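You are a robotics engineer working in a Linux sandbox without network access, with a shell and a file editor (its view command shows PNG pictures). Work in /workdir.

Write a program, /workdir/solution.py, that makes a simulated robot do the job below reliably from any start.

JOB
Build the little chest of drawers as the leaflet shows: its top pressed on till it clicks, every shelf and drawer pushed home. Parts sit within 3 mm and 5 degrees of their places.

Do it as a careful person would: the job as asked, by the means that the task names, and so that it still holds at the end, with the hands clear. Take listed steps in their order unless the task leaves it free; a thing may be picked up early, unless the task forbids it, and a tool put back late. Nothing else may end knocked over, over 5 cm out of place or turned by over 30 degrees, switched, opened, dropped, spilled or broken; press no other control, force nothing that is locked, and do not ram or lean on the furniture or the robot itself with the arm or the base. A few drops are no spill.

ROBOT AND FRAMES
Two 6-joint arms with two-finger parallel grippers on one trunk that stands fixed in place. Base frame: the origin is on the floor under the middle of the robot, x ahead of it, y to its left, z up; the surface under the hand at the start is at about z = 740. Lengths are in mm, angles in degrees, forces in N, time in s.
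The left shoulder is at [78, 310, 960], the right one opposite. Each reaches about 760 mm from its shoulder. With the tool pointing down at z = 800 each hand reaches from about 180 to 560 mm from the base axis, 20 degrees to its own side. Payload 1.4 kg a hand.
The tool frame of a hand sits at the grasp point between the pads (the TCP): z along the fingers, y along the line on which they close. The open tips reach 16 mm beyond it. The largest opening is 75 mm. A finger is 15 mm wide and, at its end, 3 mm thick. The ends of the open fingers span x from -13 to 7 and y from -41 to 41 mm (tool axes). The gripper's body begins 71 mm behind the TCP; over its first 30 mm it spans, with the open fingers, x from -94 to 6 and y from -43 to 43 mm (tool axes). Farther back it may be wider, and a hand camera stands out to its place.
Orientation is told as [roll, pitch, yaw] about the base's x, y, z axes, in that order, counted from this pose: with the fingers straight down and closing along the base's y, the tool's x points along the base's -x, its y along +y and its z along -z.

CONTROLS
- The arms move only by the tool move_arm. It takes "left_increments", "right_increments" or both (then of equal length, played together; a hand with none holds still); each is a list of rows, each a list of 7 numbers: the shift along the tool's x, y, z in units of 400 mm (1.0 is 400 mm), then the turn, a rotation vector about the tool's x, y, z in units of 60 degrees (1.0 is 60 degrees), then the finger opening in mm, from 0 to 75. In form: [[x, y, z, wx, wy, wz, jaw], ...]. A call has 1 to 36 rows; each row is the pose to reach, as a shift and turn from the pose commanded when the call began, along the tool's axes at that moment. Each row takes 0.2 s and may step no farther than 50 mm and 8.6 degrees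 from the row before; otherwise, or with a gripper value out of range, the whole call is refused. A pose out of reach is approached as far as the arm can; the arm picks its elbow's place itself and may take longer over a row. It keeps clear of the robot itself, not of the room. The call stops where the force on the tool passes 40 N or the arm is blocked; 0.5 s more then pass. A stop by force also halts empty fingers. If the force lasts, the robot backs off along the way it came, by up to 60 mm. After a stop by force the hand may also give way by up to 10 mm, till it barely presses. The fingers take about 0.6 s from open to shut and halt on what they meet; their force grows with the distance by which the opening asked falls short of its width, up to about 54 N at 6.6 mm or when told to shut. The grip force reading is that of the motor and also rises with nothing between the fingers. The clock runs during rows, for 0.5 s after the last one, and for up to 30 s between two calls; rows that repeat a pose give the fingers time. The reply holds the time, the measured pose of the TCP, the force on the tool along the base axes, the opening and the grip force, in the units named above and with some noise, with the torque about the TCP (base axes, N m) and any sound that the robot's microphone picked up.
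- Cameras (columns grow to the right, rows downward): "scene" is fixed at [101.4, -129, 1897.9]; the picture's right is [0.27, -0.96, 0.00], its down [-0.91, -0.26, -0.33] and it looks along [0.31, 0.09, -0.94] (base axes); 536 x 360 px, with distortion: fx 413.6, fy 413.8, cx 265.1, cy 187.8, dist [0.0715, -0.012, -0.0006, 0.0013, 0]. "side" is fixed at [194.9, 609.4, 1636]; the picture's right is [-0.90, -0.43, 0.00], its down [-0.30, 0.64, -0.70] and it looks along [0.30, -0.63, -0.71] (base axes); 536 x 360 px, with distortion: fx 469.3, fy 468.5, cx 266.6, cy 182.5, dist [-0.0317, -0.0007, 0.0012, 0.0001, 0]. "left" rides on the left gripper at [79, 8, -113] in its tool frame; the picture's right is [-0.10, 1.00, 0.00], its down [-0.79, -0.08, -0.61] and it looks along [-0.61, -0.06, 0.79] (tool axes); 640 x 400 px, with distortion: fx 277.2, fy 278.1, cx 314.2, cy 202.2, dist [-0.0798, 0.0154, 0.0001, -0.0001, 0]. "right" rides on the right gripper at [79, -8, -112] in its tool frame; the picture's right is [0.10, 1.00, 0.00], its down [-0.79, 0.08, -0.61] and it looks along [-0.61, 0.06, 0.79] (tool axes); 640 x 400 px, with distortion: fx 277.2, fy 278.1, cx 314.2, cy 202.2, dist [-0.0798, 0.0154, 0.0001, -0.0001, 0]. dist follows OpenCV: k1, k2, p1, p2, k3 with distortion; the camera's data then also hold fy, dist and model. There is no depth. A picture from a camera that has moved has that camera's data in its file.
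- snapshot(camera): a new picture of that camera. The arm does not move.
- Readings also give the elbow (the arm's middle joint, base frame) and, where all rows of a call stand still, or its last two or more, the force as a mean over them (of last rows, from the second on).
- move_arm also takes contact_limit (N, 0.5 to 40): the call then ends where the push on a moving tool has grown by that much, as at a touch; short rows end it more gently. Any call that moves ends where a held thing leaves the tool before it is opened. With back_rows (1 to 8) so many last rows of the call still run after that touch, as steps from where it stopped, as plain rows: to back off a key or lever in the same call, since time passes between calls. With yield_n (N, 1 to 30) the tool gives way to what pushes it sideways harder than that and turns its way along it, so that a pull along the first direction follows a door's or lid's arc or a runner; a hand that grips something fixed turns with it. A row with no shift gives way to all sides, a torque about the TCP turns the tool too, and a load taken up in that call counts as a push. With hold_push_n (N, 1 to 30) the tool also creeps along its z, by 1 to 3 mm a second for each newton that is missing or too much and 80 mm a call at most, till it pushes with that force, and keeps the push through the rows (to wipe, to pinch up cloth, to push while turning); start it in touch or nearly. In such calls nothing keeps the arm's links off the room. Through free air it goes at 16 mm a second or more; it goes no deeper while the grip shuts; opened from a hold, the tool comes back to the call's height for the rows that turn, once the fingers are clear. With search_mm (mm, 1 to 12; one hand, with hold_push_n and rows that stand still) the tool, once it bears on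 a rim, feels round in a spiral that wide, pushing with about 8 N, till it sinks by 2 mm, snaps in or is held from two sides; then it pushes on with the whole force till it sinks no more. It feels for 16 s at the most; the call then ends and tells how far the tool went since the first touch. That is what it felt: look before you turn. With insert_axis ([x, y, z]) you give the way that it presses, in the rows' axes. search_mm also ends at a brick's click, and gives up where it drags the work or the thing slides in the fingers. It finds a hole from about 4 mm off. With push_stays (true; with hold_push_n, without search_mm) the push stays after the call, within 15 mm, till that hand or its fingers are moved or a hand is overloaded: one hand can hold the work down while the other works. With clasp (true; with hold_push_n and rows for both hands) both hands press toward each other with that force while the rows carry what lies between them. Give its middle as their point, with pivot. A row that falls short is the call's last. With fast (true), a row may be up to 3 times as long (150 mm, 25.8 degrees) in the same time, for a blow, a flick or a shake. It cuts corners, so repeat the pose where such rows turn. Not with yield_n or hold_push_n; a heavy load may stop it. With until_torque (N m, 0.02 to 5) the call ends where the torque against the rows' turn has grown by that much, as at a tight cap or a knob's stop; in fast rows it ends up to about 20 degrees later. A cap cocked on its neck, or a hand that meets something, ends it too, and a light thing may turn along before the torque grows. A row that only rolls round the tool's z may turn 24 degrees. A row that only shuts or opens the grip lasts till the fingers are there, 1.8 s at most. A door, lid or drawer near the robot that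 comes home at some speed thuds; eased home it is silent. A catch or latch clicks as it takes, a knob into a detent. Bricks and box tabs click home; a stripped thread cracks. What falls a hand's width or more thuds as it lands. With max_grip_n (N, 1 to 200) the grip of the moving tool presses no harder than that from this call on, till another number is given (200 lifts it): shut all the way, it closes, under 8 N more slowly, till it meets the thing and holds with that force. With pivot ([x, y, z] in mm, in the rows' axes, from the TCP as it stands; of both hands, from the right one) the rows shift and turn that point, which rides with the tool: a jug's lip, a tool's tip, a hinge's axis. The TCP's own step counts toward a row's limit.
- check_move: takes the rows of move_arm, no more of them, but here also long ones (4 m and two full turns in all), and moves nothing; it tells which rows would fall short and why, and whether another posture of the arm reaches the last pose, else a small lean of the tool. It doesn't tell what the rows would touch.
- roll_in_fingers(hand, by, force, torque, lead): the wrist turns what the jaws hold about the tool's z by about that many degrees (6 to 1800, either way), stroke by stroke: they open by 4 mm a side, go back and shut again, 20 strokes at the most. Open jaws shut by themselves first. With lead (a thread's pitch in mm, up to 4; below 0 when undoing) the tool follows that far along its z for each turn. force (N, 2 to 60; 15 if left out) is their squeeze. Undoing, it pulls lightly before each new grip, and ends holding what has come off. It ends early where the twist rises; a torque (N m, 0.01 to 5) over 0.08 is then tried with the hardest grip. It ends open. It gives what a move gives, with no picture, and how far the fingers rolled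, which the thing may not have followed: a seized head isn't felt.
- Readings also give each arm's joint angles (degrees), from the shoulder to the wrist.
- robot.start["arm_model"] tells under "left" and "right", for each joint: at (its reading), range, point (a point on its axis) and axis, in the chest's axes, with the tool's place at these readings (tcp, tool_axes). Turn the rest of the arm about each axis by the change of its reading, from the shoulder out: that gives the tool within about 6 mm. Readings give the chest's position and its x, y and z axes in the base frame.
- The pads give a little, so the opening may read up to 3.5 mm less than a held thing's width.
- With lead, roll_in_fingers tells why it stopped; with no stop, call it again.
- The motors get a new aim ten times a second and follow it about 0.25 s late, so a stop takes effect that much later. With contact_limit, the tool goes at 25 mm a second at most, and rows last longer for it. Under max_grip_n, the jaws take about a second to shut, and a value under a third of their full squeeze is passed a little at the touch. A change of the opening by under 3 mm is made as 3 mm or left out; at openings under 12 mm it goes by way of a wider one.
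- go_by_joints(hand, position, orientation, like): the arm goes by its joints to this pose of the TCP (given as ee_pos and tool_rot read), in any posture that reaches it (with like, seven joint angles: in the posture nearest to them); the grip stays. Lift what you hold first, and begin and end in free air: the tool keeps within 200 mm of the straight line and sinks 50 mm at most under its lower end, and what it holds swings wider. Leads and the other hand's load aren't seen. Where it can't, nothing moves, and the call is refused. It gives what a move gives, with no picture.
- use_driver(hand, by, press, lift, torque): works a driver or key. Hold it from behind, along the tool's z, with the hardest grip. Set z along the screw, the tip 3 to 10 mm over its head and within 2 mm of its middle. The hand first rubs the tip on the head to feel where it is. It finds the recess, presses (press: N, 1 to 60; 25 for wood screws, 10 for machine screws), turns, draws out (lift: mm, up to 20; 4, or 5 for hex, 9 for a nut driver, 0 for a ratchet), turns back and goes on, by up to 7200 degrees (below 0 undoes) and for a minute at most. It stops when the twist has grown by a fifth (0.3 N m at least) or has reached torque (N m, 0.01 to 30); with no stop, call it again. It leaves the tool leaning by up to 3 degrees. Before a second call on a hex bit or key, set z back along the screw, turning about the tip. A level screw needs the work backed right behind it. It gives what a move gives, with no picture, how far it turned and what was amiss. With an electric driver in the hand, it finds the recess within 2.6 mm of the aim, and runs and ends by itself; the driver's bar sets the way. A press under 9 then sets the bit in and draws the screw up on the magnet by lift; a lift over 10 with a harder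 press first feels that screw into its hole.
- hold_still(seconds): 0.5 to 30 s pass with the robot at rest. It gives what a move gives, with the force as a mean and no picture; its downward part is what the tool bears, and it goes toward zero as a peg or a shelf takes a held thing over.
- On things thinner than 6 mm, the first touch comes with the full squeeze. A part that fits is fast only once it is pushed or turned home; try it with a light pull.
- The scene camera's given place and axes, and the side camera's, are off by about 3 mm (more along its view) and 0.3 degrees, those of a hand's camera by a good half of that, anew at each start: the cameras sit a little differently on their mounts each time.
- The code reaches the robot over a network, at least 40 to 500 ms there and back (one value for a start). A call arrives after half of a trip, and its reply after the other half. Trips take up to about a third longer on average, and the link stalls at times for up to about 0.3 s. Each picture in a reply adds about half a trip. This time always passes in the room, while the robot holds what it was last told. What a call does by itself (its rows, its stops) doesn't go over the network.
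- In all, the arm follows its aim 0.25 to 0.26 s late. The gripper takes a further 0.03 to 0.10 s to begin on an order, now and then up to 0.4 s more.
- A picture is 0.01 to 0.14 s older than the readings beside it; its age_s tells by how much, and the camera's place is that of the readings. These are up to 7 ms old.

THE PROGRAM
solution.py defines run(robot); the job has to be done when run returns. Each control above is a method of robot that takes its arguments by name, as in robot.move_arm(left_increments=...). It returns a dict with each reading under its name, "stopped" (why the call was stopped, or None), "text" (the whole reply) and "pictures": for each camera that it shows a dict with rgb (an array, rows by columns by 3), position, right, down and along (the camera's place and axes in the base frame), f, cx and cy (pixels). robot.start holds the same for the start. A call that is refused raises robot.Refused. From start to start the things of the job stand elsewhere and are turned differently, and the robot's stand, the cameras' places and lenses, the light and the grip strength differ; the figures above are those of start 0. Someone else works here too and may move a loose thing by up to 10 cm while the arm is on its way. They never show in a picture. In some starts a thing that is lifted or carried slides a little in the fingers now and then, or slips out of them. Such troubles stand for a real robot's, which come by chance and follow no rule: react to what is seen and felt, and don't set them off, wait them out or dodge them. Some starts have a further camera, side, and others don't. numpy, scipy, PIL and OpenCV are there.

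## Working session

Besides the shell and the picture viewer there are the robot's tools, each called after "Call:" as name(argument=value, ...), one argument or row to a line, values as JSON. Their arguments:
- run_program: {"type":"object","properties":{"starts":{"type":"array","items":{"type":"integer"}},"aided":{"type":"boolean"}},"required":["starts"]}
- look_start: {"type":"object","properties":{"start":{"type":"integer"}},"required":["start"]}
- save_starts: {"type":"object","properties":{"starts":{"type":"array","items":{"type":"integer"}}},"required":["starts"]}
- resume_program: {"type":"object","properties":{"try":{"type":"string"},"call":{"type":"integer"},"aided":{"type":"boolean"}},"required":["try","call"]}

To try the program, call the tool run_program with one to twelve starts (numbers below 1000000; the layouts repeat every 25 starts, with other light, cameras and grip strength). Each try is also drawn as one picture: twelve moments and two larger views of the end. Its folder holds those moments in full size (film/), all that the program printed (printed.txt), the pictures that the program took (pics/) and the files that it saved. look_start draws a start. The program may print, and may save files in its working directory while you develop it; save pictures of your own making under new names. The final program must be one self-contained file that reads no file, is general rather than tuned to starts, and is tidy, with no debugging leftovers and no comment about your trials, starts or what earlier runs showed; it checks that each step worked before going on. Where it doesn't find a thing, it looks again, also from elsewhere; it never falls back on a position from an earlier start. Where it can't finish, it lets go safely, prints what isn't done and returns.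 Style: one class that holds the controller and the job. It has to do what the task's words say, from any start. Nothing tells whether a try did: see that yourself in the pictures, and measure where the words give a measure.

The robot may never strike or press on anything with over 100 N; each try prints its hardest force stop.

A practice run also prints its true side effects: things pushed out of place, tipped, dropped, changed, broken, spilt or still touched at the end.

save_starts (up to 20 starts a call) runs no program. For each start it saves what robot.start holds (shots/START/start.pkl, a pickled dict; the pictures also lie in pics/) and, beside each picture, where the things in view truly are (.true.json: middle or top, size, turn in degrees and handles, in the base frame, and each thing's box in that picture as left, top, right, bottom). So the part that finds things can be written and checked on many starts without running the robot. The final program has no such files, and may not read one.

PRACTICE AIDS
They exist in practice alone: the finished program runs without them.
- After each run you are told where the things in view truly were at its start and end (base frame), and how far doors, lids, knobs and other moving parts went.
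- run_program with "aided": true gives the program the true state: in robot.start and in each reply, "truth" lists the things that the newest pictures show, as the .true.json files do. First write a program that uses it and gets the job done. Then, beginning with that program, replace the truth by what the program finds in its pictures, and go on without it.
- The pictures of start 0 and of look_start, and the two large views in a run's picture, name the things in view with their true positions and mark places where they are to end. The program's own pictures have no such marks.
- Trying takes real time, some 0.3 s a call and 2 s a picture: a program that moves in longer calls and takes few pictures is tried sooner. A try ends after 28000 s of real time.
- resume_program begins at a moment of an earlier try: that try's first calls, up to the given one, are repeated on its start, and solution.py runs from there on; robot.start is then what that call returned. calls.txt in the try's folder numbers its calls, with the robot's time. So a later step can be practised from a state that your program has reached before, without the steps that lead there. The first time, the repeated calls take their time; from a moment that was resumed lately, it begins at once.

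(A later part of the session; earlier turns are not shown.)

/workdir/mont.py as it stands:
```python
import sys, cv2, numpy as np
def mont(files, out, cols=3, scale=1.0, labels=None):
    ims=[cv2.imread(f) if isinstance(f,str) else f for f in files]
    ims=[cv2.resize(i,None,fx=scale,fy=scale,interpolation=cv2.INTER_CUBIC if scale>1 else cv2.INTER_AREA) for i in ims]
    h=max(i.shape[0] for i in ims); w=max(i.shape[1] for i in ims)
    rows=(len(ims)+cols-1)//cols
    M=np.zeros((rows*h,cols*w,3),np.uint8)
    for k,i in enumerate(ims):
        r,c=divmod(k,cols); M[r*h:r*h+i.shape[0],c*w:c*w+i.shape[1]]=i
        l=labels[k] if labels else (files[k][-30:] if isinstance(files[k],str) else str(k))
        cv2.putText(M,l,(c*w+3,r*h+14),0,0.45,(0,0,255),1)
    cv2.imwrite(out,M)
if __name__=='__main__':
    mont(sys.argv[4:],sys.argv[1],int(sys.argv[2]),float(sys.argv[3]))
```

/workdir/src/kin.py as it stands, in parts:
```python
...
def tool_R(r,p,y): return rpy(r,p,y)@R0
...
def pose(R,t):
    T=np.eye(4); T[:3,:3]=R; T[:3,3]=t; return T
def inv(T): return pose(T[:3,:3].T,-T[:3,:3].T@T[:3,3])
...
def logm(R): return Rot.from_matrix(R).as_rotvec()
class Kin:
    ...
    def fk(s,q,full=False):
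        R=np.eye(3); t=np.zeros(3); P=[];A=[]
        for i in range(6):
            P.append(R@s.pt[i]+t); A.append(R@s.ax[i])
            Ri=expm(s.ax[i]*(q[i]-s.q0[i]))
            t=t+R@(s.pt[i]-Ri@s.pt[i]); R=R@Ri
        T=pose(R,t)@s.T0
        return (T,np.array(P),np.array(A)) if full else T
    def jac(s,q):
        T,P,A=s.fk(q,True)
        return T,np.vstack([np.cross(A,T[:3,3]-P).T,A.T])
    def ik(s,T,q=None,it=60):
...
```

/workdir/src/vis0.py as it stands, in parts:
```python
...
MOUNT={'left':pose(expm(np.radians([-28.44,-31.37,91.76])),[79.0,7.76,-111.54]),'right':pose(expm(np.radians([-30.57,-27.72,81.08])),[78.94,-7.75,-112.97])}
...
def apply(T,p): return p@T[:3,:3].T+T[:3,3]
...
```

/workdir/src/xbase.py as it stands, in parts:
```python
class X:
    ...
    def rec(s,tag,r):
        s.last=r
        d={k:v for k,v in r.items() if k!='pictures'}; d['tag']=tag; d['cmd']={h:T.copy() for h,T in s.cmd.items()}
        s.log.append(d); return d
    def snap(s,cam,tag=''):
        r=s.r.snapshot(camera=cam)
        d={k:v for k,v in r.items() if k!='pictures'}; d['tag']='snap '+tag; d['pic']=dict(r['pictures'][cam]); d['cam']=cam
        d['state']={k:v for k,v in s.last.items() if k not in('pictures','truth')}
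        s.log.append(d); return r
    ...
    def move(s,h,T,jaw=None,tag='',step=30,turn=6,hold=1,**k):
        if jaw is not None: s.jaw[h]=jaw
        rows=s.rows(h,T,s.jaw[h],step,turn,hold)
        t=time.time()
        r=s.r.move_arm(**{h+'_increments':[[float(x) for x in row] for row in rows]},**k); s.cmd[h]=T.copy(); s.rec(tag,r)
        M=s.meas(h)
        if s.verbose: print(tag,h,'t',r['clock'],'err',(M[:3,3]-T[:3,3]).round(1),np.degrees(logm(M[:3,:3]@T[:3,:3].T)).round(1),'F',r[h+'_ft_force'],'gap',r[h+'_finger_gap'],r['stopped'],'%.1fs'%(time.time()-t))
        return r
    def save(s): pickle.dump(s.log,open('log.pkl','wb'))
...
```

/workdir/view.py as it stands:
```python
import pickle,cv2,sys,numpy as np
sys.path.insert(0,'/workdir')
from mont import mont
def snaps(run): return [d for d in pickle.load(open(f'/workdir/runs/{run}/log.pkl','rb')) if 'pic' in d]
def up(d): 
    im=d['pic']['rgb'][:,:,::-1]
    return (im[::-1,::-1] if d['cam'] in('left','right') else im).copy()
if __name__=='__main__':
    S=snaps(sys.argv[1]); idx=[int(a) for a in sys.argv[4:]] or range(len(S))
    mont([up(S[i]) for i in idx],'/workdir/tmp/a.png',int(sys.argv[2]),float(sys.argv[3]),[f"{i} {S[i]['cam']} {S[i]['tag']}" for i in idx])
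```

View /workdir/start0/pics/000_scene.png

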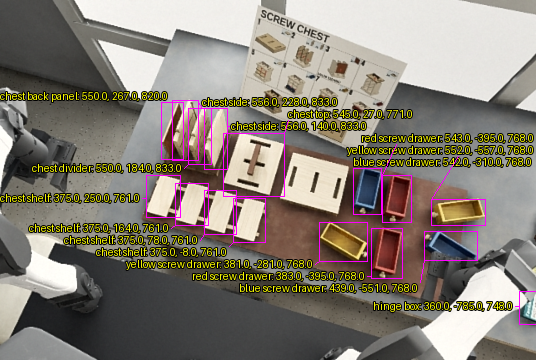

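View /workdir/start0/pics/000_side.png

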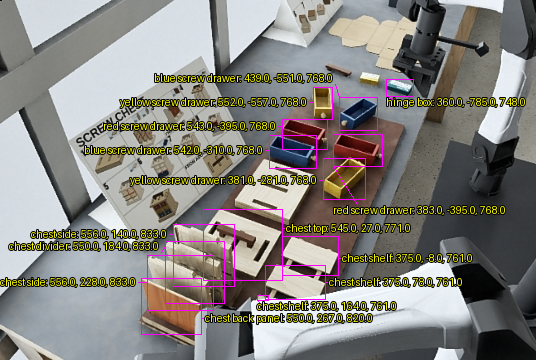

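```bash
cd /workdir && cat > fitarm.py <<'EOF'
from geo import *
R=pickle.load(open('tmp/fits.pkl','rb')); st=pickle.load(open('shots/0/start.pkl','rb'))
def data(run,h):
    K=Kin(st,h); out=[]
    for f in R[run]:
        if f['cam']!=h or (h=='right' and 'p25' in f['tag']): continue
        s=f['state']; M=pose(tool_R(*s[h+'_tool_rot']),s[h+'_ee_pos']); q,_=K.ik(M,np.radians(s[h+'_joint angles'])[[0,1,3,4,5,6]]); qc,_=K.ik(s['cmd'][h],q)
        out.append(dict(q=q,qc=qc,T=f['T']@inv(MOUNT[h]),tag=f['tag'],ok=f['inf']['ok'],H=f['inf']['H']))
    return K,out
def grav(K,q):
    T,P,A=K.fk(q,True); pts=[(P[1]+P[2])/2,(P[2]+P[3])/2,P[3],P[4],apply(T,np.array([-44,0,-110.]))]; first=[1,2,2,3,5]; m=[1.,.7,.4,.4,.9]
    tau=np.zeros(6)
    for p,k,w in zip(pts,first,m): tau[:k+1]+=w*np.cross(p-P[:k+1],[0,0,-9.81e-3])[:, :].__mul__(A[:k+1]).sum(1)
    return tau
def feats(K,d,names):
    q=d['q']; T,J=K.jac(q); F=[];L=[]; tau=grav(K,q); e=np.clip(np.degrees(d['qc']-q)/[.3,.9,.7,.7,.55,.5],-1,1)
    Rt=T[:3,:3]
    for n in names:
        if n=='base':
            for i in range(3): F.append(np.r_[np.eye(3)[i],0,0,0]);L.append('bt%d'%i)
            for i in range(2): F.append(np.r_[np.cross(np.eye(3)[i],T[:3,3]-K.pt[0]),np.eye(3)[i]]/57.3);L.append('br%d'%i)
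        elif n=='mount':
            for i in range(3): F.append(np.r_[Rt[:,i],0,0,0]);L.append('mt%d'%i)
            for i in range(3): F.append(np.r_[np.cross(Rt[:,i],-Rt@[79,0,-112]),Rt[:,i]]/57.3);L.append('mr%d'%i)
        else:
            v={'off':np.ones(6),'tau':tau,'sgn':np.tanh(tau/.05),'dir':e,'lin':q-K.q0,'sin':np.sin(q),'cos':np.cos(q),'s2':np.sin(2*q),'c2':np.cos(2*q)}[n]
            for i in range(6): F.append(J[:,i]*v[i]/57.3);L.append(n+str(i+1))
    return np.array(F).T,L
def resid(K,d,dq=0):
    T=K.fk(d['q']+dq); return np.r_[d['T'][:3,3]-T[:3,3],logm(d['T'][:3,:3]@T[:3,:3].T)]
if __name__=='__main__':
  W=np.array([1,1,1,300,300,300.])
  for names in (['off','mount'],['off','mount','base'],['off','mount','tau'],['off','mount','tau','dir'],['off','mount','lin','dir'],['off','mount','tau','dir','sgn'],['off','mount','tau','dir','lin'],['off','mount','tau','dir','base'],['off','mount','tau','dir','sin','cos','sgn']):
    print(names)
    for h in('left','right'):
      for run in list(R)[:4]:
        K,D=data(run,h); A=[];y=[]
        dq=np.mean([K.ik(d['T'],d['q'])[0]-d['q'] for d in D],0)
        for d in D:
            F,L=feats(K,d,names); A.append(F*W[:,None]); y.append(resid(K,d,dq)*W)
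        A=np.vstack(A);y=np.concatenate(y); pr=np.array([25 if l[:2]=='mr' else .3 if l[:2]=='mt' else .05 for l in L]); w=np.ones(len(y))
        for it in range(5):
            x=np.linalg.solve(A.T@(A*w[:,None])+np.diag(pr),A.T@(w*y)); r=(y-A@x); w=1/(1+(r/2)**2)
        x[:6]+=np.degrees(dq)
        print('  ',h,run[4:],(r.reshape(-1,6).std(0)/W*[1,1,1,57.3,57.3,57.3]).round(2), ' '.join('%.1f'%v+(' |' if i%6==5 else '') for i,v in enumerate(x)) if len(sys.argv)>1 else '')
EOF
export OMP_NUM_THREADS=1; python3 fitarm.py v
```

```text
['off', 'mount']
   left start75 [0.7  2.   2.29 0.36 0.12 0.18] 0.1 -0.6 0.7 -1.7 -0.2 0.2 | 3.4 -3.2 -3.3 -0.4 -0.5 0.1 |
   left start100 [0.77 1.97 2.4  0.33 0.12 0.19] 0.1 -0.8 1.0 -1.9 -0.1 0.6 | 3.8 -3.5 -5.9 -0.5 -0.5 0.1 |
   left start125 [0.92 1.96 2.39 0.33 0.11 0.2 ] 0.2 -0.6 0.7 -1.6 -0.1 0.7 | 4.0 -5.2 -4.5 -0.6 -0.5 0.1 |
   left start150 [0.74 1.96 2.47 0.35 0.09 0.15] 0.2 -0.7 0.7 -1.6 -0.1 0.3 | 3.3 -2.6 -5.5 -0.3 -0.6 0.1 |
   right start75 [1.2  1.42 0.97 0.2  0.17 0.18] -1.1 0.4 -0.3 1.0 -2.2 2.1 | -1.5 -4.3 1.5 -0.1 -0.1 0.1 |
   right start100 [1.13 1.5  0.99 0.21 0.2  0.19] -1.0 0.6 -0.4 1.0 -2.1 2.0 | -0.0 -2.9 0.4 -0.2 -0.2 0.1 |
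   right start125 [1.16 1.52 1.07 0.2  0.16 0.17] -1.1 0.4 -0.3 1.0 -2.1 2.1 | -0.2 -2.1 -2.6 -0.3 -0.2 0.1 |
   right start150 [1.09 1.44 1.05 0.19 0.16 0.15] -1.0 0.4 -0.2 0.9 -2.2 2.2 | 0.0 -0.2 1.7 -0.2 -0.3 0.0 |
['off', 'mount', 'base']
   left start75 [0.49 0.69 0.67 0.12 0.09 0.14] -0.2 1.2 0.4 -2.4 -0.4 0.2 | -0.7 -0.4 -1.3 -0.0 0.1 0.0 | -8.1 0.8 0.5 -0.1 -1.3
   left start100 [0.6  0.88 0.77 0.18 0.1  0.15] -0.2 0.9 0.6 -2.6 -0.4 0.5 | 0.4 -0.8 -3.7 -0.1 -0.0 0.0 | -8.1 0.7 1.4 -0.0 -1.2
   left start125 [0.74 0.69 0.52 0.09 0.08 0.16] -0.2 1.1 0.4 -2.5 -0.3 0.6 | 0.1 -2.3 -2.1 -0.2 0.0 0.1 | -8.4 0.8 1.5 -0.1 -1.3
   left start150 [0.47 0.68 0.59 0.09 0.08 0.13] -0.1 1.2 0.4 -2.4 -0.4 0.3 | -0.9 0.2 -3.3 0.1 -0.0 -0.0 | -8.4 0.9 1.0 -0.1 -1.4
   right start75 [0.44 0.81 0.41 0.09 0.14 0.18] -0.7 0.4 0.1 0.9 -2.4 2.7 | -0.6 -2.2 0.7 0.0 0.2 0.1 | 3.8 -4.5 -0.2 -0.3 -0.5
   right start100 [0.53 0.91 0.44 0.12 0.17 0.18] -0.6 0.6 -0.1 0.9 -2.3 2.6 | 0.7 -1.0 -0.6 -0.1 0.0 0.0 | 3.8 -4.3 -0.9 -0.2 -0.6
   right start125 [0.45 0.86 0.42 0.09 0.13 0.18] -0.7 0.4 0.2 0.7 -2.3 2.7 | 0.8 0.1 -3.2 -0.3 0.0 0.0 | 3.7 -4.7 0.6 -0.2 -0.5
   right start150 [0.47 0.81 0.45 0.07 0.13 0.17] -0.7 0.4 0.1 0.8 -2.4 2.7 | 0.7 1.4 0.8 -0.2 -0.0 -0.0 | 3.7 -4.0 -1.1 -0.3 -0.5
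['off', 'mount', 'tau']
   left start75 [0.88 2.22 1.38 0.33 0.15 0.18] 0.1 -1.6 2.5 -1.9 -0.1 0.3 | 4.2 -3.0 -1.5 -0.3 -0.4 0.1 | 0.0 0.1 -0.4 0.9 -0.3 0.1 |
   left start100 [0.92 2.15 1.4  0.31 0.16 0.19] 0.2 -1.9 2.4 -2.0 -0.0 0.6 | 4.5 -3.3 -4.2 -0.4 -0.5 0.1 | 0.0 0.1 -0.3 0.7 -0.2 0.1 |
   left start125 [1.06 2.2  1.38 0.29 0.17 0.2 ] 0.2 -1.7 2.7 -1.9 0.0 0.8 | 4.7 -4.9 -2.6 -0.5 -0.5 0.1 | 0.0 0.1 -0.4 0.9 -0.4 0.1 |
   left start150 [0.92 2.16 1.44 0.32 0.15 0.15] 0.2 -1.8 2.5 -1.8 -0.0 0.4 | 3.9 -2.3 -3.3 -0.2 -0.7 0.1 | 0.0 0.1 -0.4 1.0 0.1 0.1 |
   right start75 [1.14 1.41 0.97 0.19 0.09 0.17] -1.0 -0.1 1.2 0.9 -2.1 2.2 | -1.3 -4.3 2.7 -0.1 -0.2 0.1 | 0.0 0.1 -0.3 0.6 0.5 0.0 |
   right start100 [1.09 1.51 1.   0.2  0.12 0.18] -1.0 0.1 1.6 0.8 -2.1 2.1 | 0.3 -2.9 1.6 -0.2 -0.2 0.1 | 0.0 0.1 -0.4 0.6 0.1 -0.0 |
   right start125 [1.1  1.52 1.03 0.19 0.08 0.15] -1.0 -0.1 1.2 0.9 -2.1 2.1 | 0.0 -2.1 -1.3 -0.4 -0.3 0.1 | 0.0 0.1 -0.3 0.6 0.5 0.0 |
   right start150 [1.04 1.41 1.   0.18 0.08 0.14] -1.0 -0.1 1.5 0.7 -2.1 2.2 | 0.3 -0.3 2.9 -0.3 -0.3 0.0 | 0.0 0.1 -0.3 0.6 0.4 0.0 |
['off', 'mount', 'tau', 'dir']
   left start75 [0.86 2.12 1.39 0.33 0.14 0.14] 0.1 -1.5 2.5 -2.0 -0.1 0.3 | 4.5 -3.0 -1.7 -0.3 -0.4 0.1 | 0.0 0.1 -0.4 0.9 -0.5 0.1 | -0.1 -0.1 -0.0 -0.1 -0.1 -0.1 |
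   left start100 [0.92 1.99 1.4  0.31 0.16 0.17] 0.2 -1.9 2.3 -2.0 -0.0 0.6 | 4.7 -3.4 -4.2 -0.4 -0.5 0.1 | 0.0 0.1 -0.3 0.7 -0.2 0.1 | -0.1 -0.0 -0.0 -0.0 -0.1 -0.1 |
   left start125 [1.04 2.13 1.39 0.28 0.16 0.17] 0.2 -1.6 2.8 -1.9 0.1 0.7 | 4.8 -4.9 -2.7 -0.5 -0.5 0.1 | 0.0 0.1 -0.4 0.9 -0.6 0.1 | -0.2 -0.1 -0.0 -0.1 -0.1 -0.1 |
   left start150 [0.91 2.07 1.45 0.31 0.14 0.13] 0.2 -1.7 2.4 -1.9 0.0 0.4 | 4.2 -2.4 -3.5 -0.2 -0.7 0.1 | 0.0 0.1 -0.4 1.0 -0.1 0.1 | -0.1 -0.1 0.0 -0.1 -0.1 -0.1 |
   right start75 [1.07 1.28 0.96 0.19 0.1  0.1 ] -1.0 -0.1 1.3 0.9 -2.1 2.2 | -1.3 -4.4 2.8 -0.1 -0.1 0.1 | 0.0 0.1 -0.3 0.6 0.3 -0.0 | -0.2 -0.0 -0.0 -0.0 -0.0 -0.1 |
   right start100 [1.05 1.48 0.99 0.2  0.12 0.14] -1.0 0.0 1.7 0.8 -2.1 2.1 | 0.2 -3.0 1.7 -0.2 -0.2 0.1 | 0.0 0.1 -0.4 0.6 0.1 -0.0 | -0.2 -0.0 0.0 -0.0 -0.0 -0.0 |
   right start125 [0.97 1.52 1.03 0.18 0.09 0.09] -1.0 -0.2 1.5 0.8 -2.1 2.2 | 0.0 -2.1 -1.0 -0.4 -0.3 0.1 | 0.0 0.1 -0.3 0.6 0.3 -0.0 | -0.1 -0.0 -0.1 -0.1 -0.1 -0.1 |
   right start150 [0.93 1.32 1.   0.17 0.08 0.08] -1.0 -0.1 1.5 0.7 -2.1 2.3 | 0.3 -0.3 3.1 -0.3 -0.3 0.0 | 0.0 0.1 -0.3 0.6 0.3 -0.0 | -0.2 -0.0 -0.1 -0.1 -0.1 -0.1 |
['off', 'mount', 'lin', 'dir']
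   left start75 [0.87 1.24 1.46 0.32 0.15 0.22] -0.6 -1.1 1.0 -1.9 0.0 0.1 | 2.7 -2.7 -1.2 -0.3 -0.3 0.1 | 0.7 0.8 -0.2 -0.5 0.8 0.3 | -0.2 -0.0 -0.0 -0.1 -0.1 -0.1 |
   left start100 [0.98 1.19 1.55 0.3  0.16 0.22] -0.5 -1.3 1.4 -2.1 0.0 0.5 | 2.9 -3.0 -4.3 -0.3 -0.4 0.1 | 0.7 0.7 -0.2 -0.4 0.6 0.3 | -0.1 -0.0 -0.0 -0.0 -0.1 -0.1 |
   left start125 [1.04 1.26 1.48 0.29 0.18 0.26] -0.5 -1.2 0.9 -1.7 0.2 0.6 | 3.0 -4.5 -2.3 -0.5 -0.4 0.1 | 0.7 0.9 -0.1 -0.5 0.8 0.3 | -0.2 -0.0 -0.0 -0.0 -0.2 -0.1 |
   left start150 [0.88 1.24 1.5  0.31 0.17 0.22] -0.5 -1.2 0.9 -1.8 0.1 0.3 | 2.5 -1.9 -3.1 -0.1 -0.5 0.0 | 0.7 0.9 -0.2 -0.7 0.7 0.2 | -0.1 -0.0 0.0 -0.0 -0.1 -0.1 |
   right start75 [1.18 0.94 1.02 0.19 0.08 0.12] -0.8 0.3 -0.4 0.9 -2.1 2.3 | -0.7 -4.4 2.3 -0.1 -0.1 0.1 | -0.2 0.2 -0.2 -0.4 -0.2 -0.1 | -0.2 -0.0 -0.0 -0.0 -0.0 -0.0 |
   right start100 [1.06 1.28 1.06 0.2  0.12 0.15] -0.9 0.4 -0.5 0.9 -2.1 2.1 | 0.6 -2.9 1.5 -0.2 -0.3 0.1 | -0.1 0.1 -0.3 -0.5 -0.1 -0.1 | -0.1 -0.0 -0.0 -0.0 -0.0 0.0 |
   right start125 [1.1  1.2  1.08 0.18 0.08 0.1 ] -0.8 0.3 -0.3 0.9 -2.1 2.3 | 0.6 -2.2 -1.7 -0.4 -0.2 0.1 | -0.2 0.2 -0.2 -0.4 -0.2 -0.2 | -0.1 -0.0 -0.1 -0.1 -0.1 -0.0 |
   right start150 [1.   1.05 1.07 0.17 0.07 0.09] -0.8 0.3 -0.2 0.7 -2.1 2.4 | 0.8 -0.4 2.4 -0.3 -0.2 0.0 | -0.2 0.2 -0.2 -0.4 -0.1 -0.2 | -0.2 -0.0 -0.1 -0.1 -0.1 -0.0 |
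['off', 'mount', 'tau', 'dir', 'sgn']
   left start75 [0.85 2.13 1.38 0.32 0.14 0.14] 0.1 -1.7 2.2 -1.9 -0.0 0.3 | 4.5 -3.0 -1.7 -0.3 -0.4 0.1 | 0.0 0.1 -0.4 0.9 -1.0 0.1 | -0.1 -0.1 -0.0 -0.1 -0.1 -0.1 | 0.0 0.2 0.3 -0.1 0.1 2.1 |
   left start100 [0.92 1.99 1.4  0.31 0.16 0.17] 0.2 -2.2 2.2 -1.8 -0.0 0.6 | 4.7 -3.4 -4.2 -0.4 -0.5 0.1 | 0.0 0.1 -0.3 0.7 -0.4 0.1 | -0.1 -0.0 -0.0 -0.0 -0.1 -0.1 | 0.0 0.3 0.1 -0.2 0.0 1.8 |
   left start125 [1.02 2.15 1.38 0.28 0.16 0.17] 0.2 -2.0 2.5 -1.8 0.1 0.8 | 4.8 -4.9 -2.7 -0.5 -0.5 0.1 | 0.0 0.1 -0.4 0.9 -1.4 0.1 | -0.2 -0.1 -0.0 -0.1 -0.1 -0.1 | 0.0 0.3 0.4 -0.1 0.1 2.3 |
   left start150 [0.89 2.07 1.44 0.31 0.14 0.14] 0.2 -2.0 2.1 -1.7 0.0 0.4 | 4.2 -2.4 -3.4 -0.2 -0.7 0.1 | 0.0 0.1 -0.4 1.0 -0.9 0.1 | -0.1 -0.1 0.0 -0.1 -0.1 -0.1 | 0.0 0.3 0.4 -0.2 0.1 1.5 |
   right start75 [1.12 1.19 0.95 0.16 0.11 0.09] -1.0 0.2 0.4 0.8 -2.1 2.2 | -1.3 -4.4 2.9 -0.1 -0.1 0.1 | 0.0 0.1 -0.3 0.6 -0.9 -0.0 | -0.2 -0.0 -0.0 -0.0 -0.0 -0.1 | 0.0 -0.4 0.9 0.1 0.3 -0.2 |
   right start100 [1.12 1.4  0.99 0.18 0.12 0.14] -1.0 0.2 0.7 0.8 -2.1 2.1 | 0.2 -2.9 1.6 -0.2 -0.3 0.1 | 0.0 0.1 -0.4 0.6 -1.1 -0.0 | -0.1 -0.0 0.0 -0.0 -0.0 -0.0 | 0.0 -0.2 1.0 0.0 0.3 -0.6 |
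   right start125 [1.02 1.45 1.02 0.16 0.09 0.09] -1.0 -0.1 0.5 1.1 -2.1 2.2 | -0.0 -2.1 -1.0 -0.4 -0.3 0.1 | 0.0 0.1 -0.3 0.6 -0.8 -0.0 | -0.2 -0.0 -0.1 -0.1 -0.0 -0.1 | 0.0 -0.1 0.9 -0.3 0.3 -0.3 |
   right start150 [0.97 1.26 1.   0.15 0.09 0.07] -1.0 0.1 0.8 0.5 -2.1 2.3 | 0.2 -0.3 3.1 -0.3 -0.3 0.0 | 0.0 0.1 -0.3 0.6 -0.7 -0.0 | -0.2 -0.0 -0.1 -0.1 -0.0 -0.1 | 0.0 -0.3 0.7 0.2 0.2 -0.2 |
['off', 'mount', 'tau', 'dir', 'lin']
   left start75 [0.9  1.28 1.42 0.31 0.12 0.22] -0.6 -0.5 3.1 -2.4 0.1 0.1 | 2.4 -2.7 -1.6 -0.3 -0.4 0.1 | 0.0 -0.1 -0.4 1.1 3.6 0.1 | -0.2 -0.1 -0.0 -0.1 -0.1 -0.1 | 0.7 1.1 -0.3 0.2 2.2 0.3 |
   left start100 [1.04 1.21 1.4  0.29 0.15 0.22] -0.5 -2.1 4.4 -2.6 0.1 0.5 | 2.7 -3.2 -4.3 -0.3 -0.4 0.1 | 0.0 0.1 -0.5 1.5 1.6 0.1 | -0.1 -0.0 -0.0 -0.1 -0.1 -0.1 | 0.7 -0.3 -0.2 0.6 1.2 0.3 |
   left start125 [1.01 1.31 1.4  0.28 0.15 0.26] -0.5 -1.5 4.3 -2.4 0.2 0.6 | 2.6 -4.7 -2.7 -0.5 -0.5 0.1 | 0.0 0.1 -0.6 1.5 2.5 0.1 | -0.2 -0.1 -0.0 -0.1 -0.2 -0.1 | 0.7 0.2 -0.2 0.4 1.8 0.3 |
   left start150 [0.92 1.25 1.45 0.3  0.15 0.23] -0.5 -0.9 2.8 -2.3 0.1 0.3 | 2.3 -1.9 -3.3 -0.1 -0.6 0.1 | 0.0 -0.0 -0.3 1.2 3.4 0.1 | -0.1 -0.0 -0.0 -0.1 -0.1 -0.1 | 0.7 1.1 -0.2 0.1 2.0 0.2 |
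   right start75 [1.15 0.89 0.99 0.18 0.09 0.12] -0.8 2.3 -1.0 0.9 -2.1 2.3 | -0.6 -4.5 2.3 -0.1 -0.1 0.1 | 0.0 -0.3 0.1 -0.0 -3.0 -0.0 | -0.2 -0.0 0.0 0.0 -0.0 -0.0 | -0.2 2.4 -0.3 -0.5 -1.4 -0.2 |
   right start100 [1.06 1.24 1.03 0.19 0.11 0.14] -0.9 2.9 -1.0 0.9 -2.1 2.1 | 0.7 -3.0 1.4 -0.2 -0.2 0.1 | 0.0 -0.4 0.1 -0.1 -4.0 -0.0 | -0.1 0.0 0.0 -0.0 -0.0 0.0 | -0.1 3.0 -0.4 -0.7 -1.6 -0.1 |
   right start125 [1.09 1.16 1.05 0.18 0.08 0.1 ] -0.8 1.9 -0.3 0.7 -2.1 2.3 | 0.7 -2.3 -1.8 -0.4 -0.2 0.1 | 0.0 -0.3 0.0 0.3 -2.3 -0.0 | -0.1 0.0 -0.1 -0.1 -0.1 -0.0 | -0.2 2.1 -0.3 -0.3 -1.1 -0.2 |
   right start150 [0.99 1.02 1.03 0.17 0.08 0.09] -0.8 1.8 0.1 0.5 -2.1 2.4 | 0.8 -0.4 2.4 -0.3 -0.2 0.0 | 0.0 -0.3 -0.0 0.5 -2.5 -0.0 | -0.2 -0.0 -0.0 -0.0 -0.1 -0.0 | -0.2 2.0 -0.2 -0.2 -1.1 -0.2 |
['off', 'mount', 'tau', 'dir', 'base']
   left start75 [0.36 0.42 0.59 0.1  0.09 0.09] -0.2 1.0 0.3 -2.4 -0.4 0.2 | -0.1 -0.4 -0.5 -0.0 0.0 0.0 | 0.0 0.0 0.0 0.2 0.5 0.0 | -0.2 -0.1 -0.0 -0.0 -0.1 -0.1 | -7.9 0.7 1.0 -0.1 -1.4
   left start100 [0.59 0.59 0.68 0.17 0.09 0.11] -0.2 0.7 0.3 -2.6 -0.4 0.5 | 0.9 -0.8 -3.1 -0.1 -0.1 0.0 | 0.0 0.0 0.1 0.1 0.7 0.0 | -0.2 -0.0 -0.0 -0.1 -0.1 -0.1 | -7.5 0.4 1.9 -0.1 -1.3
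   left start125 [0.72 0.53 0.42 0.07 0.06 0.12] -0.1 1.0 0.3 -2.4 -0.3 0.6 | 0.5 -2.3 -1.4 -0.2 -0.1 0.1 | 0.0 0.0 -0.0 0.2 0.6 0.0 | -0.2 -0.1 -0.0 -0.0 -0.1 -0.0 | -8.1 0.7 1.8 -0.1 -1.4
   left start150 [0.47 0.39 0.4  0.05 0.05 0.07] -0.1 1.0 0.1 -2.4 -0.4 0.3 | -0.4 0.2 -2.1 0.1 -0.2 -0.0 | 0.0 0.0 0.0 0.2 1.2 0.0 | -0.2 -0.1 -0.0 -0.0 -0.1 -0.0 | -7.8 1.0 1.6 -0.1 -1.5
   right start75 [0.24 0.52 0.25 0.05 0.07 0.09] -0.6 -0.0 -0.0 1.0 -2.3 2.7 | -0.8 -2.3 1.6 0.0 0.1 0.1 | 0.0 0.0 0.0 0.3 0.9 0.0 | -0.2 -0.0 -0.0 0.0 -0.1 -0.1 | 4.3 -4.5 -1.1 -0.1 -0.6
   right start100 [0.45 0.71 0.37 0.1  0.11 0.13] -0.6 0.1 0.1 1.1 -2.2 2.6 | 0.4 -1.0 -0.1 -0.1 -0.0 0.0 | 0.0 0.0 -0.1 0.4 0.7 -0.0 | -0.2 -0.0 0.0 -0.0 -0.0 -0.0 | 4.3 -4.3 -2.4 -0.1 -0.7
   right start125 [0.22 0.64 0.28 0.06 0.06 0.09] -0.6 0.0 0.2 0.8 -2.3 2.7 | 0.9 0.0 -2.4 -0.2 -0.1 0.0 | 0.0 0.1 -0.0 0.3 1.0 0.0 | -0.2 -0.1 -0.0 -0.0 -0.1 -0.1 | 4.7 -4.6 -0.1 -0.1 -0.7
   right start150 [0.23 0.41 0.26 0.04 0.05 0.07] -0.6 -0.1 0.3 1.0 -2.3 2.8 | 0.6 1.5 1.3 -0.1 -0.1 -0.0 | 0.0 0.1 -0.0 0.3 0.9 0.0 | -0.2 -0.1 -0.0 -0.0 -0.1 -0.0 | 4.5 -4.1 -2.3 -0.1 -0.7
['off', 'mount', 'tau', 'dir', 'sin', 'cos', 'sgn']
   left start75 [0.83 1.33 1.39 0.3  0.12 0.23] -0.6 -1.4 2.6 -2.4 -2.2 0.5 | 2.5 -2.7 -1.8 -0.2 -0.4 0.1 | 0.0 -0.1 -0.4 1.2 3.2 0.1 | -0.2 -0.1 -0.0 -0.1 -0.1 -0.1 | 1.0 1.1 -0.1 0.4 2.4 0.3 | 0.4 0.2 0.3 0.3 -1.9 -0.2 | 0.0 0.5 0.7 -0.5 -0.0 2.7 |
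   left start100 [0.92 1.11 1.36 0.28 0.15 0.22] -1.1 -2.6 3.5 -2.7 -2.3 0.8 | 2.9 -3.0 -4.4 -0.3 -0.5 0.1 | 0.0 0.2 -0.6 1.6 1.3 0.1 | -0.1 -0.0 -0.0 -0.1 -0.1 -0.1 | 1.2 -0.5 -0.1 1.1 2.5 0.3 | 0.9 0.4 0.2 0.1 -0.8 -0.2 | 0.0 -0.1 1.4 -1.1 -0.1 2.9 |
   left start125 [0.92 1.34 1.37 0.29 0.14 0.26] -0.4 -2.2 3.6 -2.6 -2.1 1.0 | 2.7 -4.7 -2.8 -0.4 -0.4 0.1 | 0.0 0.1 -0.6 1.5 1.5 0.1 | -0.2 -0.1 -0.0 -0.0 -0.2 -0.1 | 0.9 0.1 -0.5 0.9 2.4 0.3 | 0.3 0.5 0.4 0.4 -1.1 -0.3 | 0.0 0.1 1.5 -0.9 0.0 2.9 |
   left start150 [0.83 1.29 1.41 0.31 0.14 0.23] -0.2 -2.0 2.6 -2.4 -1.8 0.5 | 2.4 -2.0 -3.4 -0.1 -0.6 0.1 | 0.0 -0.0 -0.3 1.1 2.4 0.1 | -0.2 -0.1 -0.0 -0.1 -0.1 -0.1 | 0.8 1.2 -0.6 0.8 2.0 0.2 | 0.0 0.8 0.4 0.8 -1.6 -0.2 | 0.0 0.3 0.9 -1.0 0.1 2.6 |
   right start75 [1.15 0.84 0.93 0.15 0.09 0.11] -1.2 2.1 -0.6 0.4 -2.7 2.1 | -0.7 -4.4 2.4 -0.1 -0.1 0.1 | 0.0 -0.4 -0.0 0.6 -3.2 -0.0 | -0.2 -0.0 0.0 0.0 -0.0 -0.0 | -0.1 2.5 0.7 0.3 0.6 -0.1 | 0.2 -1.3 0.1 0.7 1.3 0.1 | 0.0 1.4 -0.2 -0.3 0.2 -0.8 |
   right start100 [1.04 1.2  0.95 0.16 0.12 0.14] -0.8 2.2 -0.4 0.4 -2.0 2.1 | 0.6 -2.8 1.5 -0.2 -0.2 0.1 | 0.0 -0.4 -0.1 0.5 -4.3 -0.0 | -0.1 0.0 0.0 0.0 -0.0 0.0 | -0.1 2.5 0.7 0.2 -0.1 -0.0 | -0.2 -1.7 0.2 0.9 1.5 -0.0 | 0.0 1.8 -0.2 -0.3 0.2 -0.6 |
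   right start125 [1.06 1.13 1.01 0.16 0.08 0.1 ] -1.1 1.4 -0.2 0.7 -2.5 2.1 | 0.6 -2.1 -1.7 -0.4 -0.2 0.1 | 0.0 -0.3 -0.2 0.8 -2.8 -0.0 | -0.2 -0.0 -0.0 -0.0 -0.0 -0.0 | -0.2 1.8 0.6 0.4 0.5 -0.2 | 0.1 -1.3 0.1 0.5 1.0 -0.0 | 0.0 1.5 0.2 -0.7 0.2 -0.7 |
   right start150 [0.99 0.98 0.99 0.14 0.07 0.09] -1.2 1.6 0.3 -0.1 -2.5 2.2 | 0.7 -0.4 2.5 -0.3 -0.2 0.0 | 0.0 -0.3 -0.2 1.0 -2.5 -0.0 | -0.2 -0.0 -0.0 0.0 -0.1 -0.0 | -0.1 2.2 0.5 0.6 0.4 -0.2 | 0.2 -1.0 0.1 0.6 0.9 0.0 | 0.0 1.2 0.1 -0.4 0.2 -0.6 |
```

```bash
cd /workdir && df -h . | tail -1 && du -sh runs && ls runs/007_start75 runs/007_start75/pics | head -20
python3 view.py 007_start75 3 0.8 4 8 20 44 50 60
```

```text
/dev/vda        252G  2.0G   80G   3% /
448M	runs
runs/007_start75:
calls.txt
film
film.png
log.pkl
pics
printed.txt
solution.py

runs/007_start75/pics:
000_left.json
000_left.png
000_right.json
000_right.png
000_scene.json
000_scene.png
000_side.json
000_side.png
007_left.json
007_left.png
```

View /workdir/tmp/a.png

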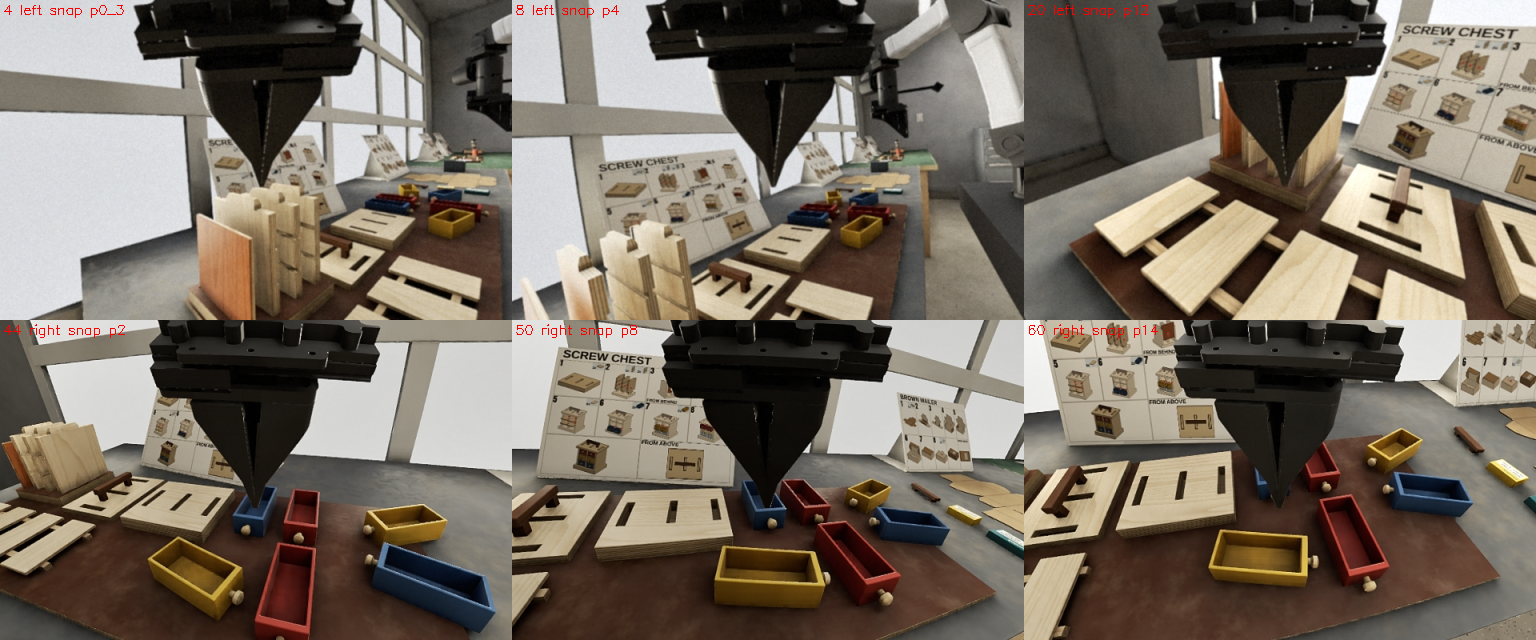

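```bash
cd /workdir && python3 mont.py tmp/a.png 4 0.72 $(for s in 1 2 3 4 5 6 7 9 12 15 18 22; do echo shots/$s/pics/*scene.png; done) && ls shots/1/pics
```

```text
000_left.json
000_left.png
000_left.true.json
000_right.json
000_right.png
000_right.true.json
000_scene.json
000_scene.png
000_scene.true.json
000_side.json
000_side.png
000_side.true.json
```

View /workdir/tmp/a.png

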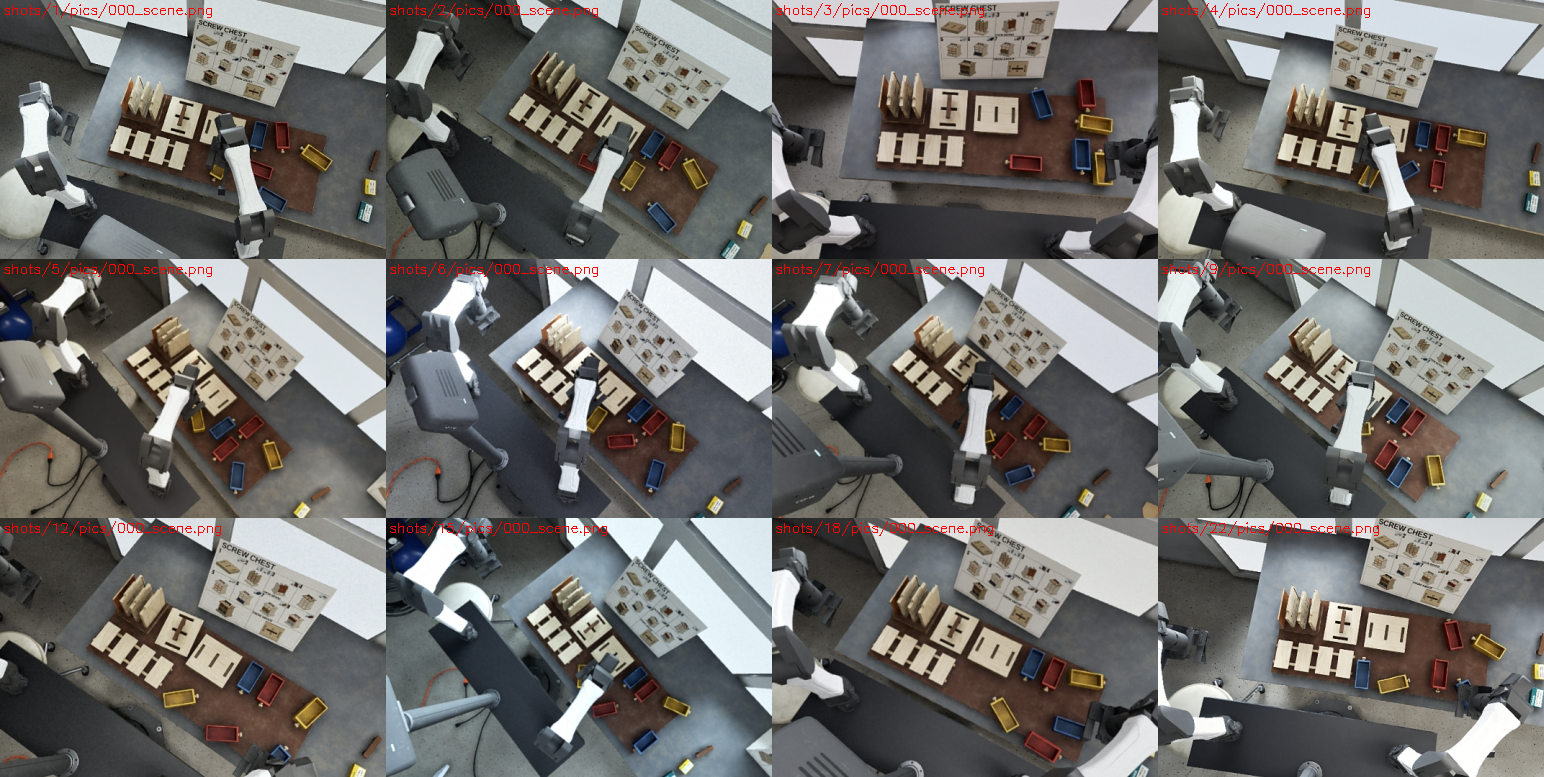

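```bash
cd /workdir && cat > fitk.py <<'EOF'
from geo import *
from fitarm import grav
st=pickle.load(open('shots/0/start.pkl','rb'))
for run in ('007_start75','007_start100'):
  log=[d for d in pickle.load(open(f'runs/{run}/log.pkl','rb')) if 'pic' not in d]
  for h in('left','right'):
    K=Kin(st,h); E=[];Tq=[];G_=[];Q=[]; prev=None; DQ=[]
    for s in log:
        M=pose(tool_R(*s[h+'_tool_rot']),s[h+'_ee_pos']); q,_=K.ik(M,np.radians(s[h+'_joint angles'])[[0,1,3,4,5,6]]); qc,_=K.ik(s['cmd'][h],q)
        if prev is not None and np.abs(qc-prev).max()>1e-3 and np.abs(qc-q).max()<.05 and not s['stopped']:
            T,J=K.jac(q); E.append(qc-q); Tq.append(J.T@np.r_[np.array(s[h+'_ft_force'])/1000,s[h+'_ft_torque']]); G_.append(grav(K,q)); Q.append(q); DQ.append(qc-prev)
        prev=qc
    E,Tq,G_,Q,DQ=map(np.array,(E,Tq,G_,Q,DQ)); print(run,h,len(E))
    for j in range(6):
        A=np.c_[E[:,j],np.ones(len(E)),G_[:,j]]; x=np.linalg.lstsq(A,Tq[:,j],rcond=None)[0]; r=Tq[:,j]-A@x
        k=np.abs(DQ[:,j])>np.radians(2.2); s=np.sign(DQ[k,j]); B=np.c_[s,np.ones(k.sum()),G_[k,j],s*np.abs(G_[k,j])]; y=np.linalg.lstsq(B,np.degrees(E[k,j]),rcond=None)[0]
        print('  j%d K,b,g'%(j+1),x,'res %.3f Nm'%r.std(),'| lag = s*%.2f + %.2f + %.3f tau + s*%.3f|tau|'%tuple(y),'res %.3f deg'%(np.degrees(E[k,j])-B@y).std(),k.sum(),'tau',G_[:,j].mean().round(2),G_[:,j].std().round(2))
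EOF
python3 fitk.py; sed -n 1,12p runs/007_start75/calls.txt | cut -c1-200; python3 -c "
import pickle;d=pickle.load(open('shots/0/start.pkl','rb'));print(d['arm_model']['left']);print(d['text'][:1500])"
```

```text
007_start75 left 103
  j1 K,b,g [-44.41  -0.04   0.  ] res 0.376 Nm | lag = s*0.24 + -0.01 + 0.000 tau + s*0.000|tau| res 0.206 deg 27 tau 0.0 0.0
  j2 K,b,g [ 0.67 -0.63  0.14] res 0.830 Nm | lag = s*0.38 + -0.34 + 0.077 tau + s*0.021|tau| res 0.352 deg 56 tau 6.53 1.88
  j3 K,b,g [-114.17    3.46   -0.56] res 1.042 Nm | lag = s*0.87 + -1.04 + 0.154 tau + s*-0.049|tau| res 0.394 deg 86 tau 5.68 0.3
  j4 K,b,g [45.56  1.37 -1.29] res 0.883 Nm | lag = s*0.34 + 0.09 + -0.068 tau + s*0.261|tau| res 0.383 deg 77 tau 0.74 0.26
  j5 K,b,g [ 0.54  0.01 -0.08] res 0.145 Nm | lag = s*0.44 + 0.10 + 0.145 tau + s*1.101|tau| res 0.265 deg 38 tau 0.05 0.13
  j6 K,b,g [-14.86   0.02  96.02] res 0.127 Nm | lag = s*0.41 + 0.09 + 363.613 tau + s*43.466|tau| res 0.208 deg 35 tau -0.0 0.0
007_start75 right 96
  j1 K,b,g [-54.43   0.04   0.  ] res 0.494 Nm | lag = s*0.25 + -0.01 + 0.000 tau + s*0.000|tau| res 0.177 deg 33 tau 0.0 0.0
  j2 K,b,g [-3.98 -0.47  0.1 ] res 0.817 Nm | lag = s*-0.00 + 0.17 + -0.022 tau + s*0.088|tau| res 0.363 deg 57 tau 6.3 1.98
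  j3 K,b,g [-96.69  -3.18   0.57] res 1.301 Nm | lag = s*1.09 + -0.91 + 0.127 tau + s*-0.081|tau| res 0.328 deg 73 tau 5.64 0.25
  j4 K,b,g [18.92  0.38 -0.21] res 1.145 Nm | lag = s*0.52 + 0.02 + 0.107 tau + s*-0.030|tau| res 0.406 deg 77 tau 0.74 0.23
  j5 K,b,g [ 2.03 -0.04 -0.05] res 0.211 Nm | lag = s*0.36 + -0.07 + 0.300 tau + s*0.868|tau| res 0.236 deg 33 tau 0.0 0.17
  j6 K,b,g [  -8.2     0.06 -204.34] res 0.148 Nm | lag = s*0.28 + -0.11 + 311.128 tau + s*275.721|tau| res 0.276 deg 44 tau 0.0 0.0
007_start100 left 103
  j1 K,b,g [-42.04  -0.07   0.  ] res 0.459 Nm | lag = s*0.28 + -0.12 + 0.000 tau + s*0.000|tau| res 0.327 deg 27 tau 0.0 0.0
  j2 K,b,g [ 2.19 -0.55  0.14] res 0.838 Nm | lag = s*0.36 + -0.20 + 0.052 tau + s*0.027|tau| res 0.419 deg 56 tau 6.53 1.88
  j3 K,b,g [-120.48    4.7    -0.78] res 1.114 Nm | lag = s*-0.68 + 0.38 + -0.114 tau + s*0.219|tau| res 0.453 deg 86 tau 5.68 0.3
  j4 K,b,g [52.83  1.33 -1.24] res 0.994 Nm | lag = s*0.41 + 0.31 + -0.282 tau + s*0.057|tau| res 0.437 deg 77 tau 0.74 0.25
  j5 K,b,g [ 3.22  0.01 -0.02] res 0.168 Nm | lag = s*0.48 + -0.06 + 0.278 tau + s*0.825|tau| res 0.323 deg 38 tau 0.04 0.13
  j6 K,b,g [-14.18   0.02 103.11] res 0.151 Nm | lag = s*0.20 + -0.01 + 99.136 tau + s*609.865|tau| res 0.295 deg 35 tau -0.0 0.0
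007_start100 right 96
  j1 K,b,g [-31.34   0.12   0.  ] res 0.492 Nm | lag = s*0.20 + 0.10 + 0.000 tau + s*0.000|tau| res 0.416 deg 33 tau 0.0 0.0
  j2 K,b,g [-3.97 -0.44  0.11] res 0.819 Nm | lag = s*0.27 + 0.17 + -0.024 tau + s*0.063|tau| res 0.507 deg 57 tau 6.3 1.97
  j3 K,b,g [-77.29  -3.2    0.63] res 1.286 Nm | lag = s*1.20 + -0.42 + 0.055 tau + s*-0.110|tau| res 0.660 deg 73 tau 5.64 0.25
  j4 K,b,g [23.17  0.33 -0.02] res 1.083 Nm | lag = s*0.72 + -0.06 + 0.148 tau + s*-0.356|tau| res 0.500 deg 77 tau 0.74 0.23
  j5 K,b,g [ 2.58 -0.03  0.1 ] res 0.202 Nm | lag = s*0.51 + -0.00 + 0.417 tau + s*0.278|tau| res 0.213 deg 33 tau 0.0 0.17
  j6 K,b,g [ -6.39  -0.   139.25] res 0.156 Nm | lag = s*0.17 + 0.28 + -977.007 tau + s*760.581|tau| res 0.300 deg 44 tau 0.0 0.0
1 1.2 s move_arm
2 2.7 s move_arm
3 3.9 s move_arm
4 6.5 s move_arm
5 8.1 s move_arm
6 8.5 s snapshot
7 10.1 s move_arm
8 11.7 s move_arm
9 12.2 s snapshot
10 13.8 s move_arm
11 15.4 s move_arm
12 15.8 s snapshot
{'at': [-28.64, 5.91, 0.0, 99.95, 74.38, 90.86, -28.38], 'range': [[-148.0, 173.0], [-88.0, 118.0], [0.0, 0.0], [2.0, 175.0], [-88.0, 88.0], [2.0, 178.0], [-118.0, 118.0]], 'point': [[60.0, 300.0, -40.9], [77.6, 309.6, 0.0], [77.6, 309.6, 0.0], [101.4, 322.6, 262.6], [322.7, 443.4, 253.3], [357.0, 462.2, 179.2], [322.0, 443.7, 144.1]], 'axis': [[0.0, 0.0, -1.0], [-0.4792, 0.8777, 0.0], [0.0, 0.0, 0.0], [-0.4792, 0.8777, 0.0], [-0.4792, 0.8777, 0.0], [0.8777, 0.4792, -0.0042], [0.0109, -0.0112, 0.9999]], 'slides': [False, False, False, False, False, False, False], 'tcp': [276.6, 444.9, 13.5], 'tool_axes': [[-0.9999, -0.0045, 0.0109], [-0.0044, 0.9999, 0.0113], [-0.0109, 0.0112, -0.9999]]}
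clock: 0.0
left_ee_pos: [276.5, 445.0, 973.5]
left_tool_rot: [0.6, 0.6, 0.3]
left_ft_force: [0.5, -0.5, -0.7]
left_ft_torque: [0.03, 0.02, 0.02]
left_finger_gap: 74.9
left_grip_force: 0.1
left_joint angles: [-28.6, 5.9, 0.0, 100.0, 74.4, 90.9, -28.4]
left_elbow: [100.9, 322.9, 1223.0]
right_ee_pos: [247.7, -480.2, 974.1]
right_tool_rot: [-0.4, 0.0, -0.2]
right_ft_force: [-0.2, 0.3, 0.5]
right_ft_torque: [-0.01, 0.0, 0.03]
right_finger_gap: 74.9
right_grip_force: 0.1
right_joint angles: [-37.7, 4.5, 0.0, 101.3, 74.0, 90.3, -37.5]
right_elbow: [92.1, -324.9, 1222.9]
chest position: [0.1, -0.0, 960.1]
chest axes: [[1.0, 0.0, 0.0], [0.0, 1.0, 0.0], [0.0, 0.0, 1.0]]
```

```bash
cd /workdir && cat > src/x5.py <<'EOF'
def run(robot):
    x=X(robot); h='left'; K=x.K[h]
    x.move('right',P(250,-480,1000)); x.move(h,P(300,400,1020))
    T=P(400,120,980,0,-30,-40)
    r=robot.go_by_joints(hand=h,position=[400,120,980],orientation=[0,-30,-40]); x.cmd[h]=T; x.rec('sync',r); print(r['text'])
    q=K.ik(T,np.radians(r[h+'_joint angles'])[[0,1,3,4,5,6]])[0]
    def go(q,tag,n=1):
        D=inv(x.cmd[h])@K.fk(q); row=[*(D[:3,3]/400),*(np.degrees(logm(D[:3,:3]))/60),0.]
        r=robot.move_arm(left_increments=[[float(v) for v in row]]*n); x.cmd[h]=K.fk(q); x.rec(tag,r)['qc']=q.copy()
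    s=np.radians([.5,1,-1,1,-1,1])
    go(q,'still',3)
    for i in range(16): q=q+s*.12; go(q,'up')
    x.snap(h,'a')
    for i in range(4): go(q,'wait',5)
    for i in range(22):
        q=q-s*.12; go(q,'down')
    x.snap(h,'b')
    for i in range(8): q=q-s*.03; go(q,'tiny')
    for a in(1.9,2.2,2.6,3.5):
        q=q+s*a; go(q,'jump+%.1f'%a); go(q,'wait',3)
        q=q-s*a; go(q,'jump-%.1f'%a); go(q,'wait',3)
    e=np.radians([1,0,0,0,0,0.])
    for sg in(1,-1):
        for i in range(12): q=q+sg*e*.12; go(q,'j1',2); x.snap(h,'j1')
    x.save()
EOF
cat src/kin.py src/xbase.py src/x5.py > solution.py
```

```text
(no output)
```

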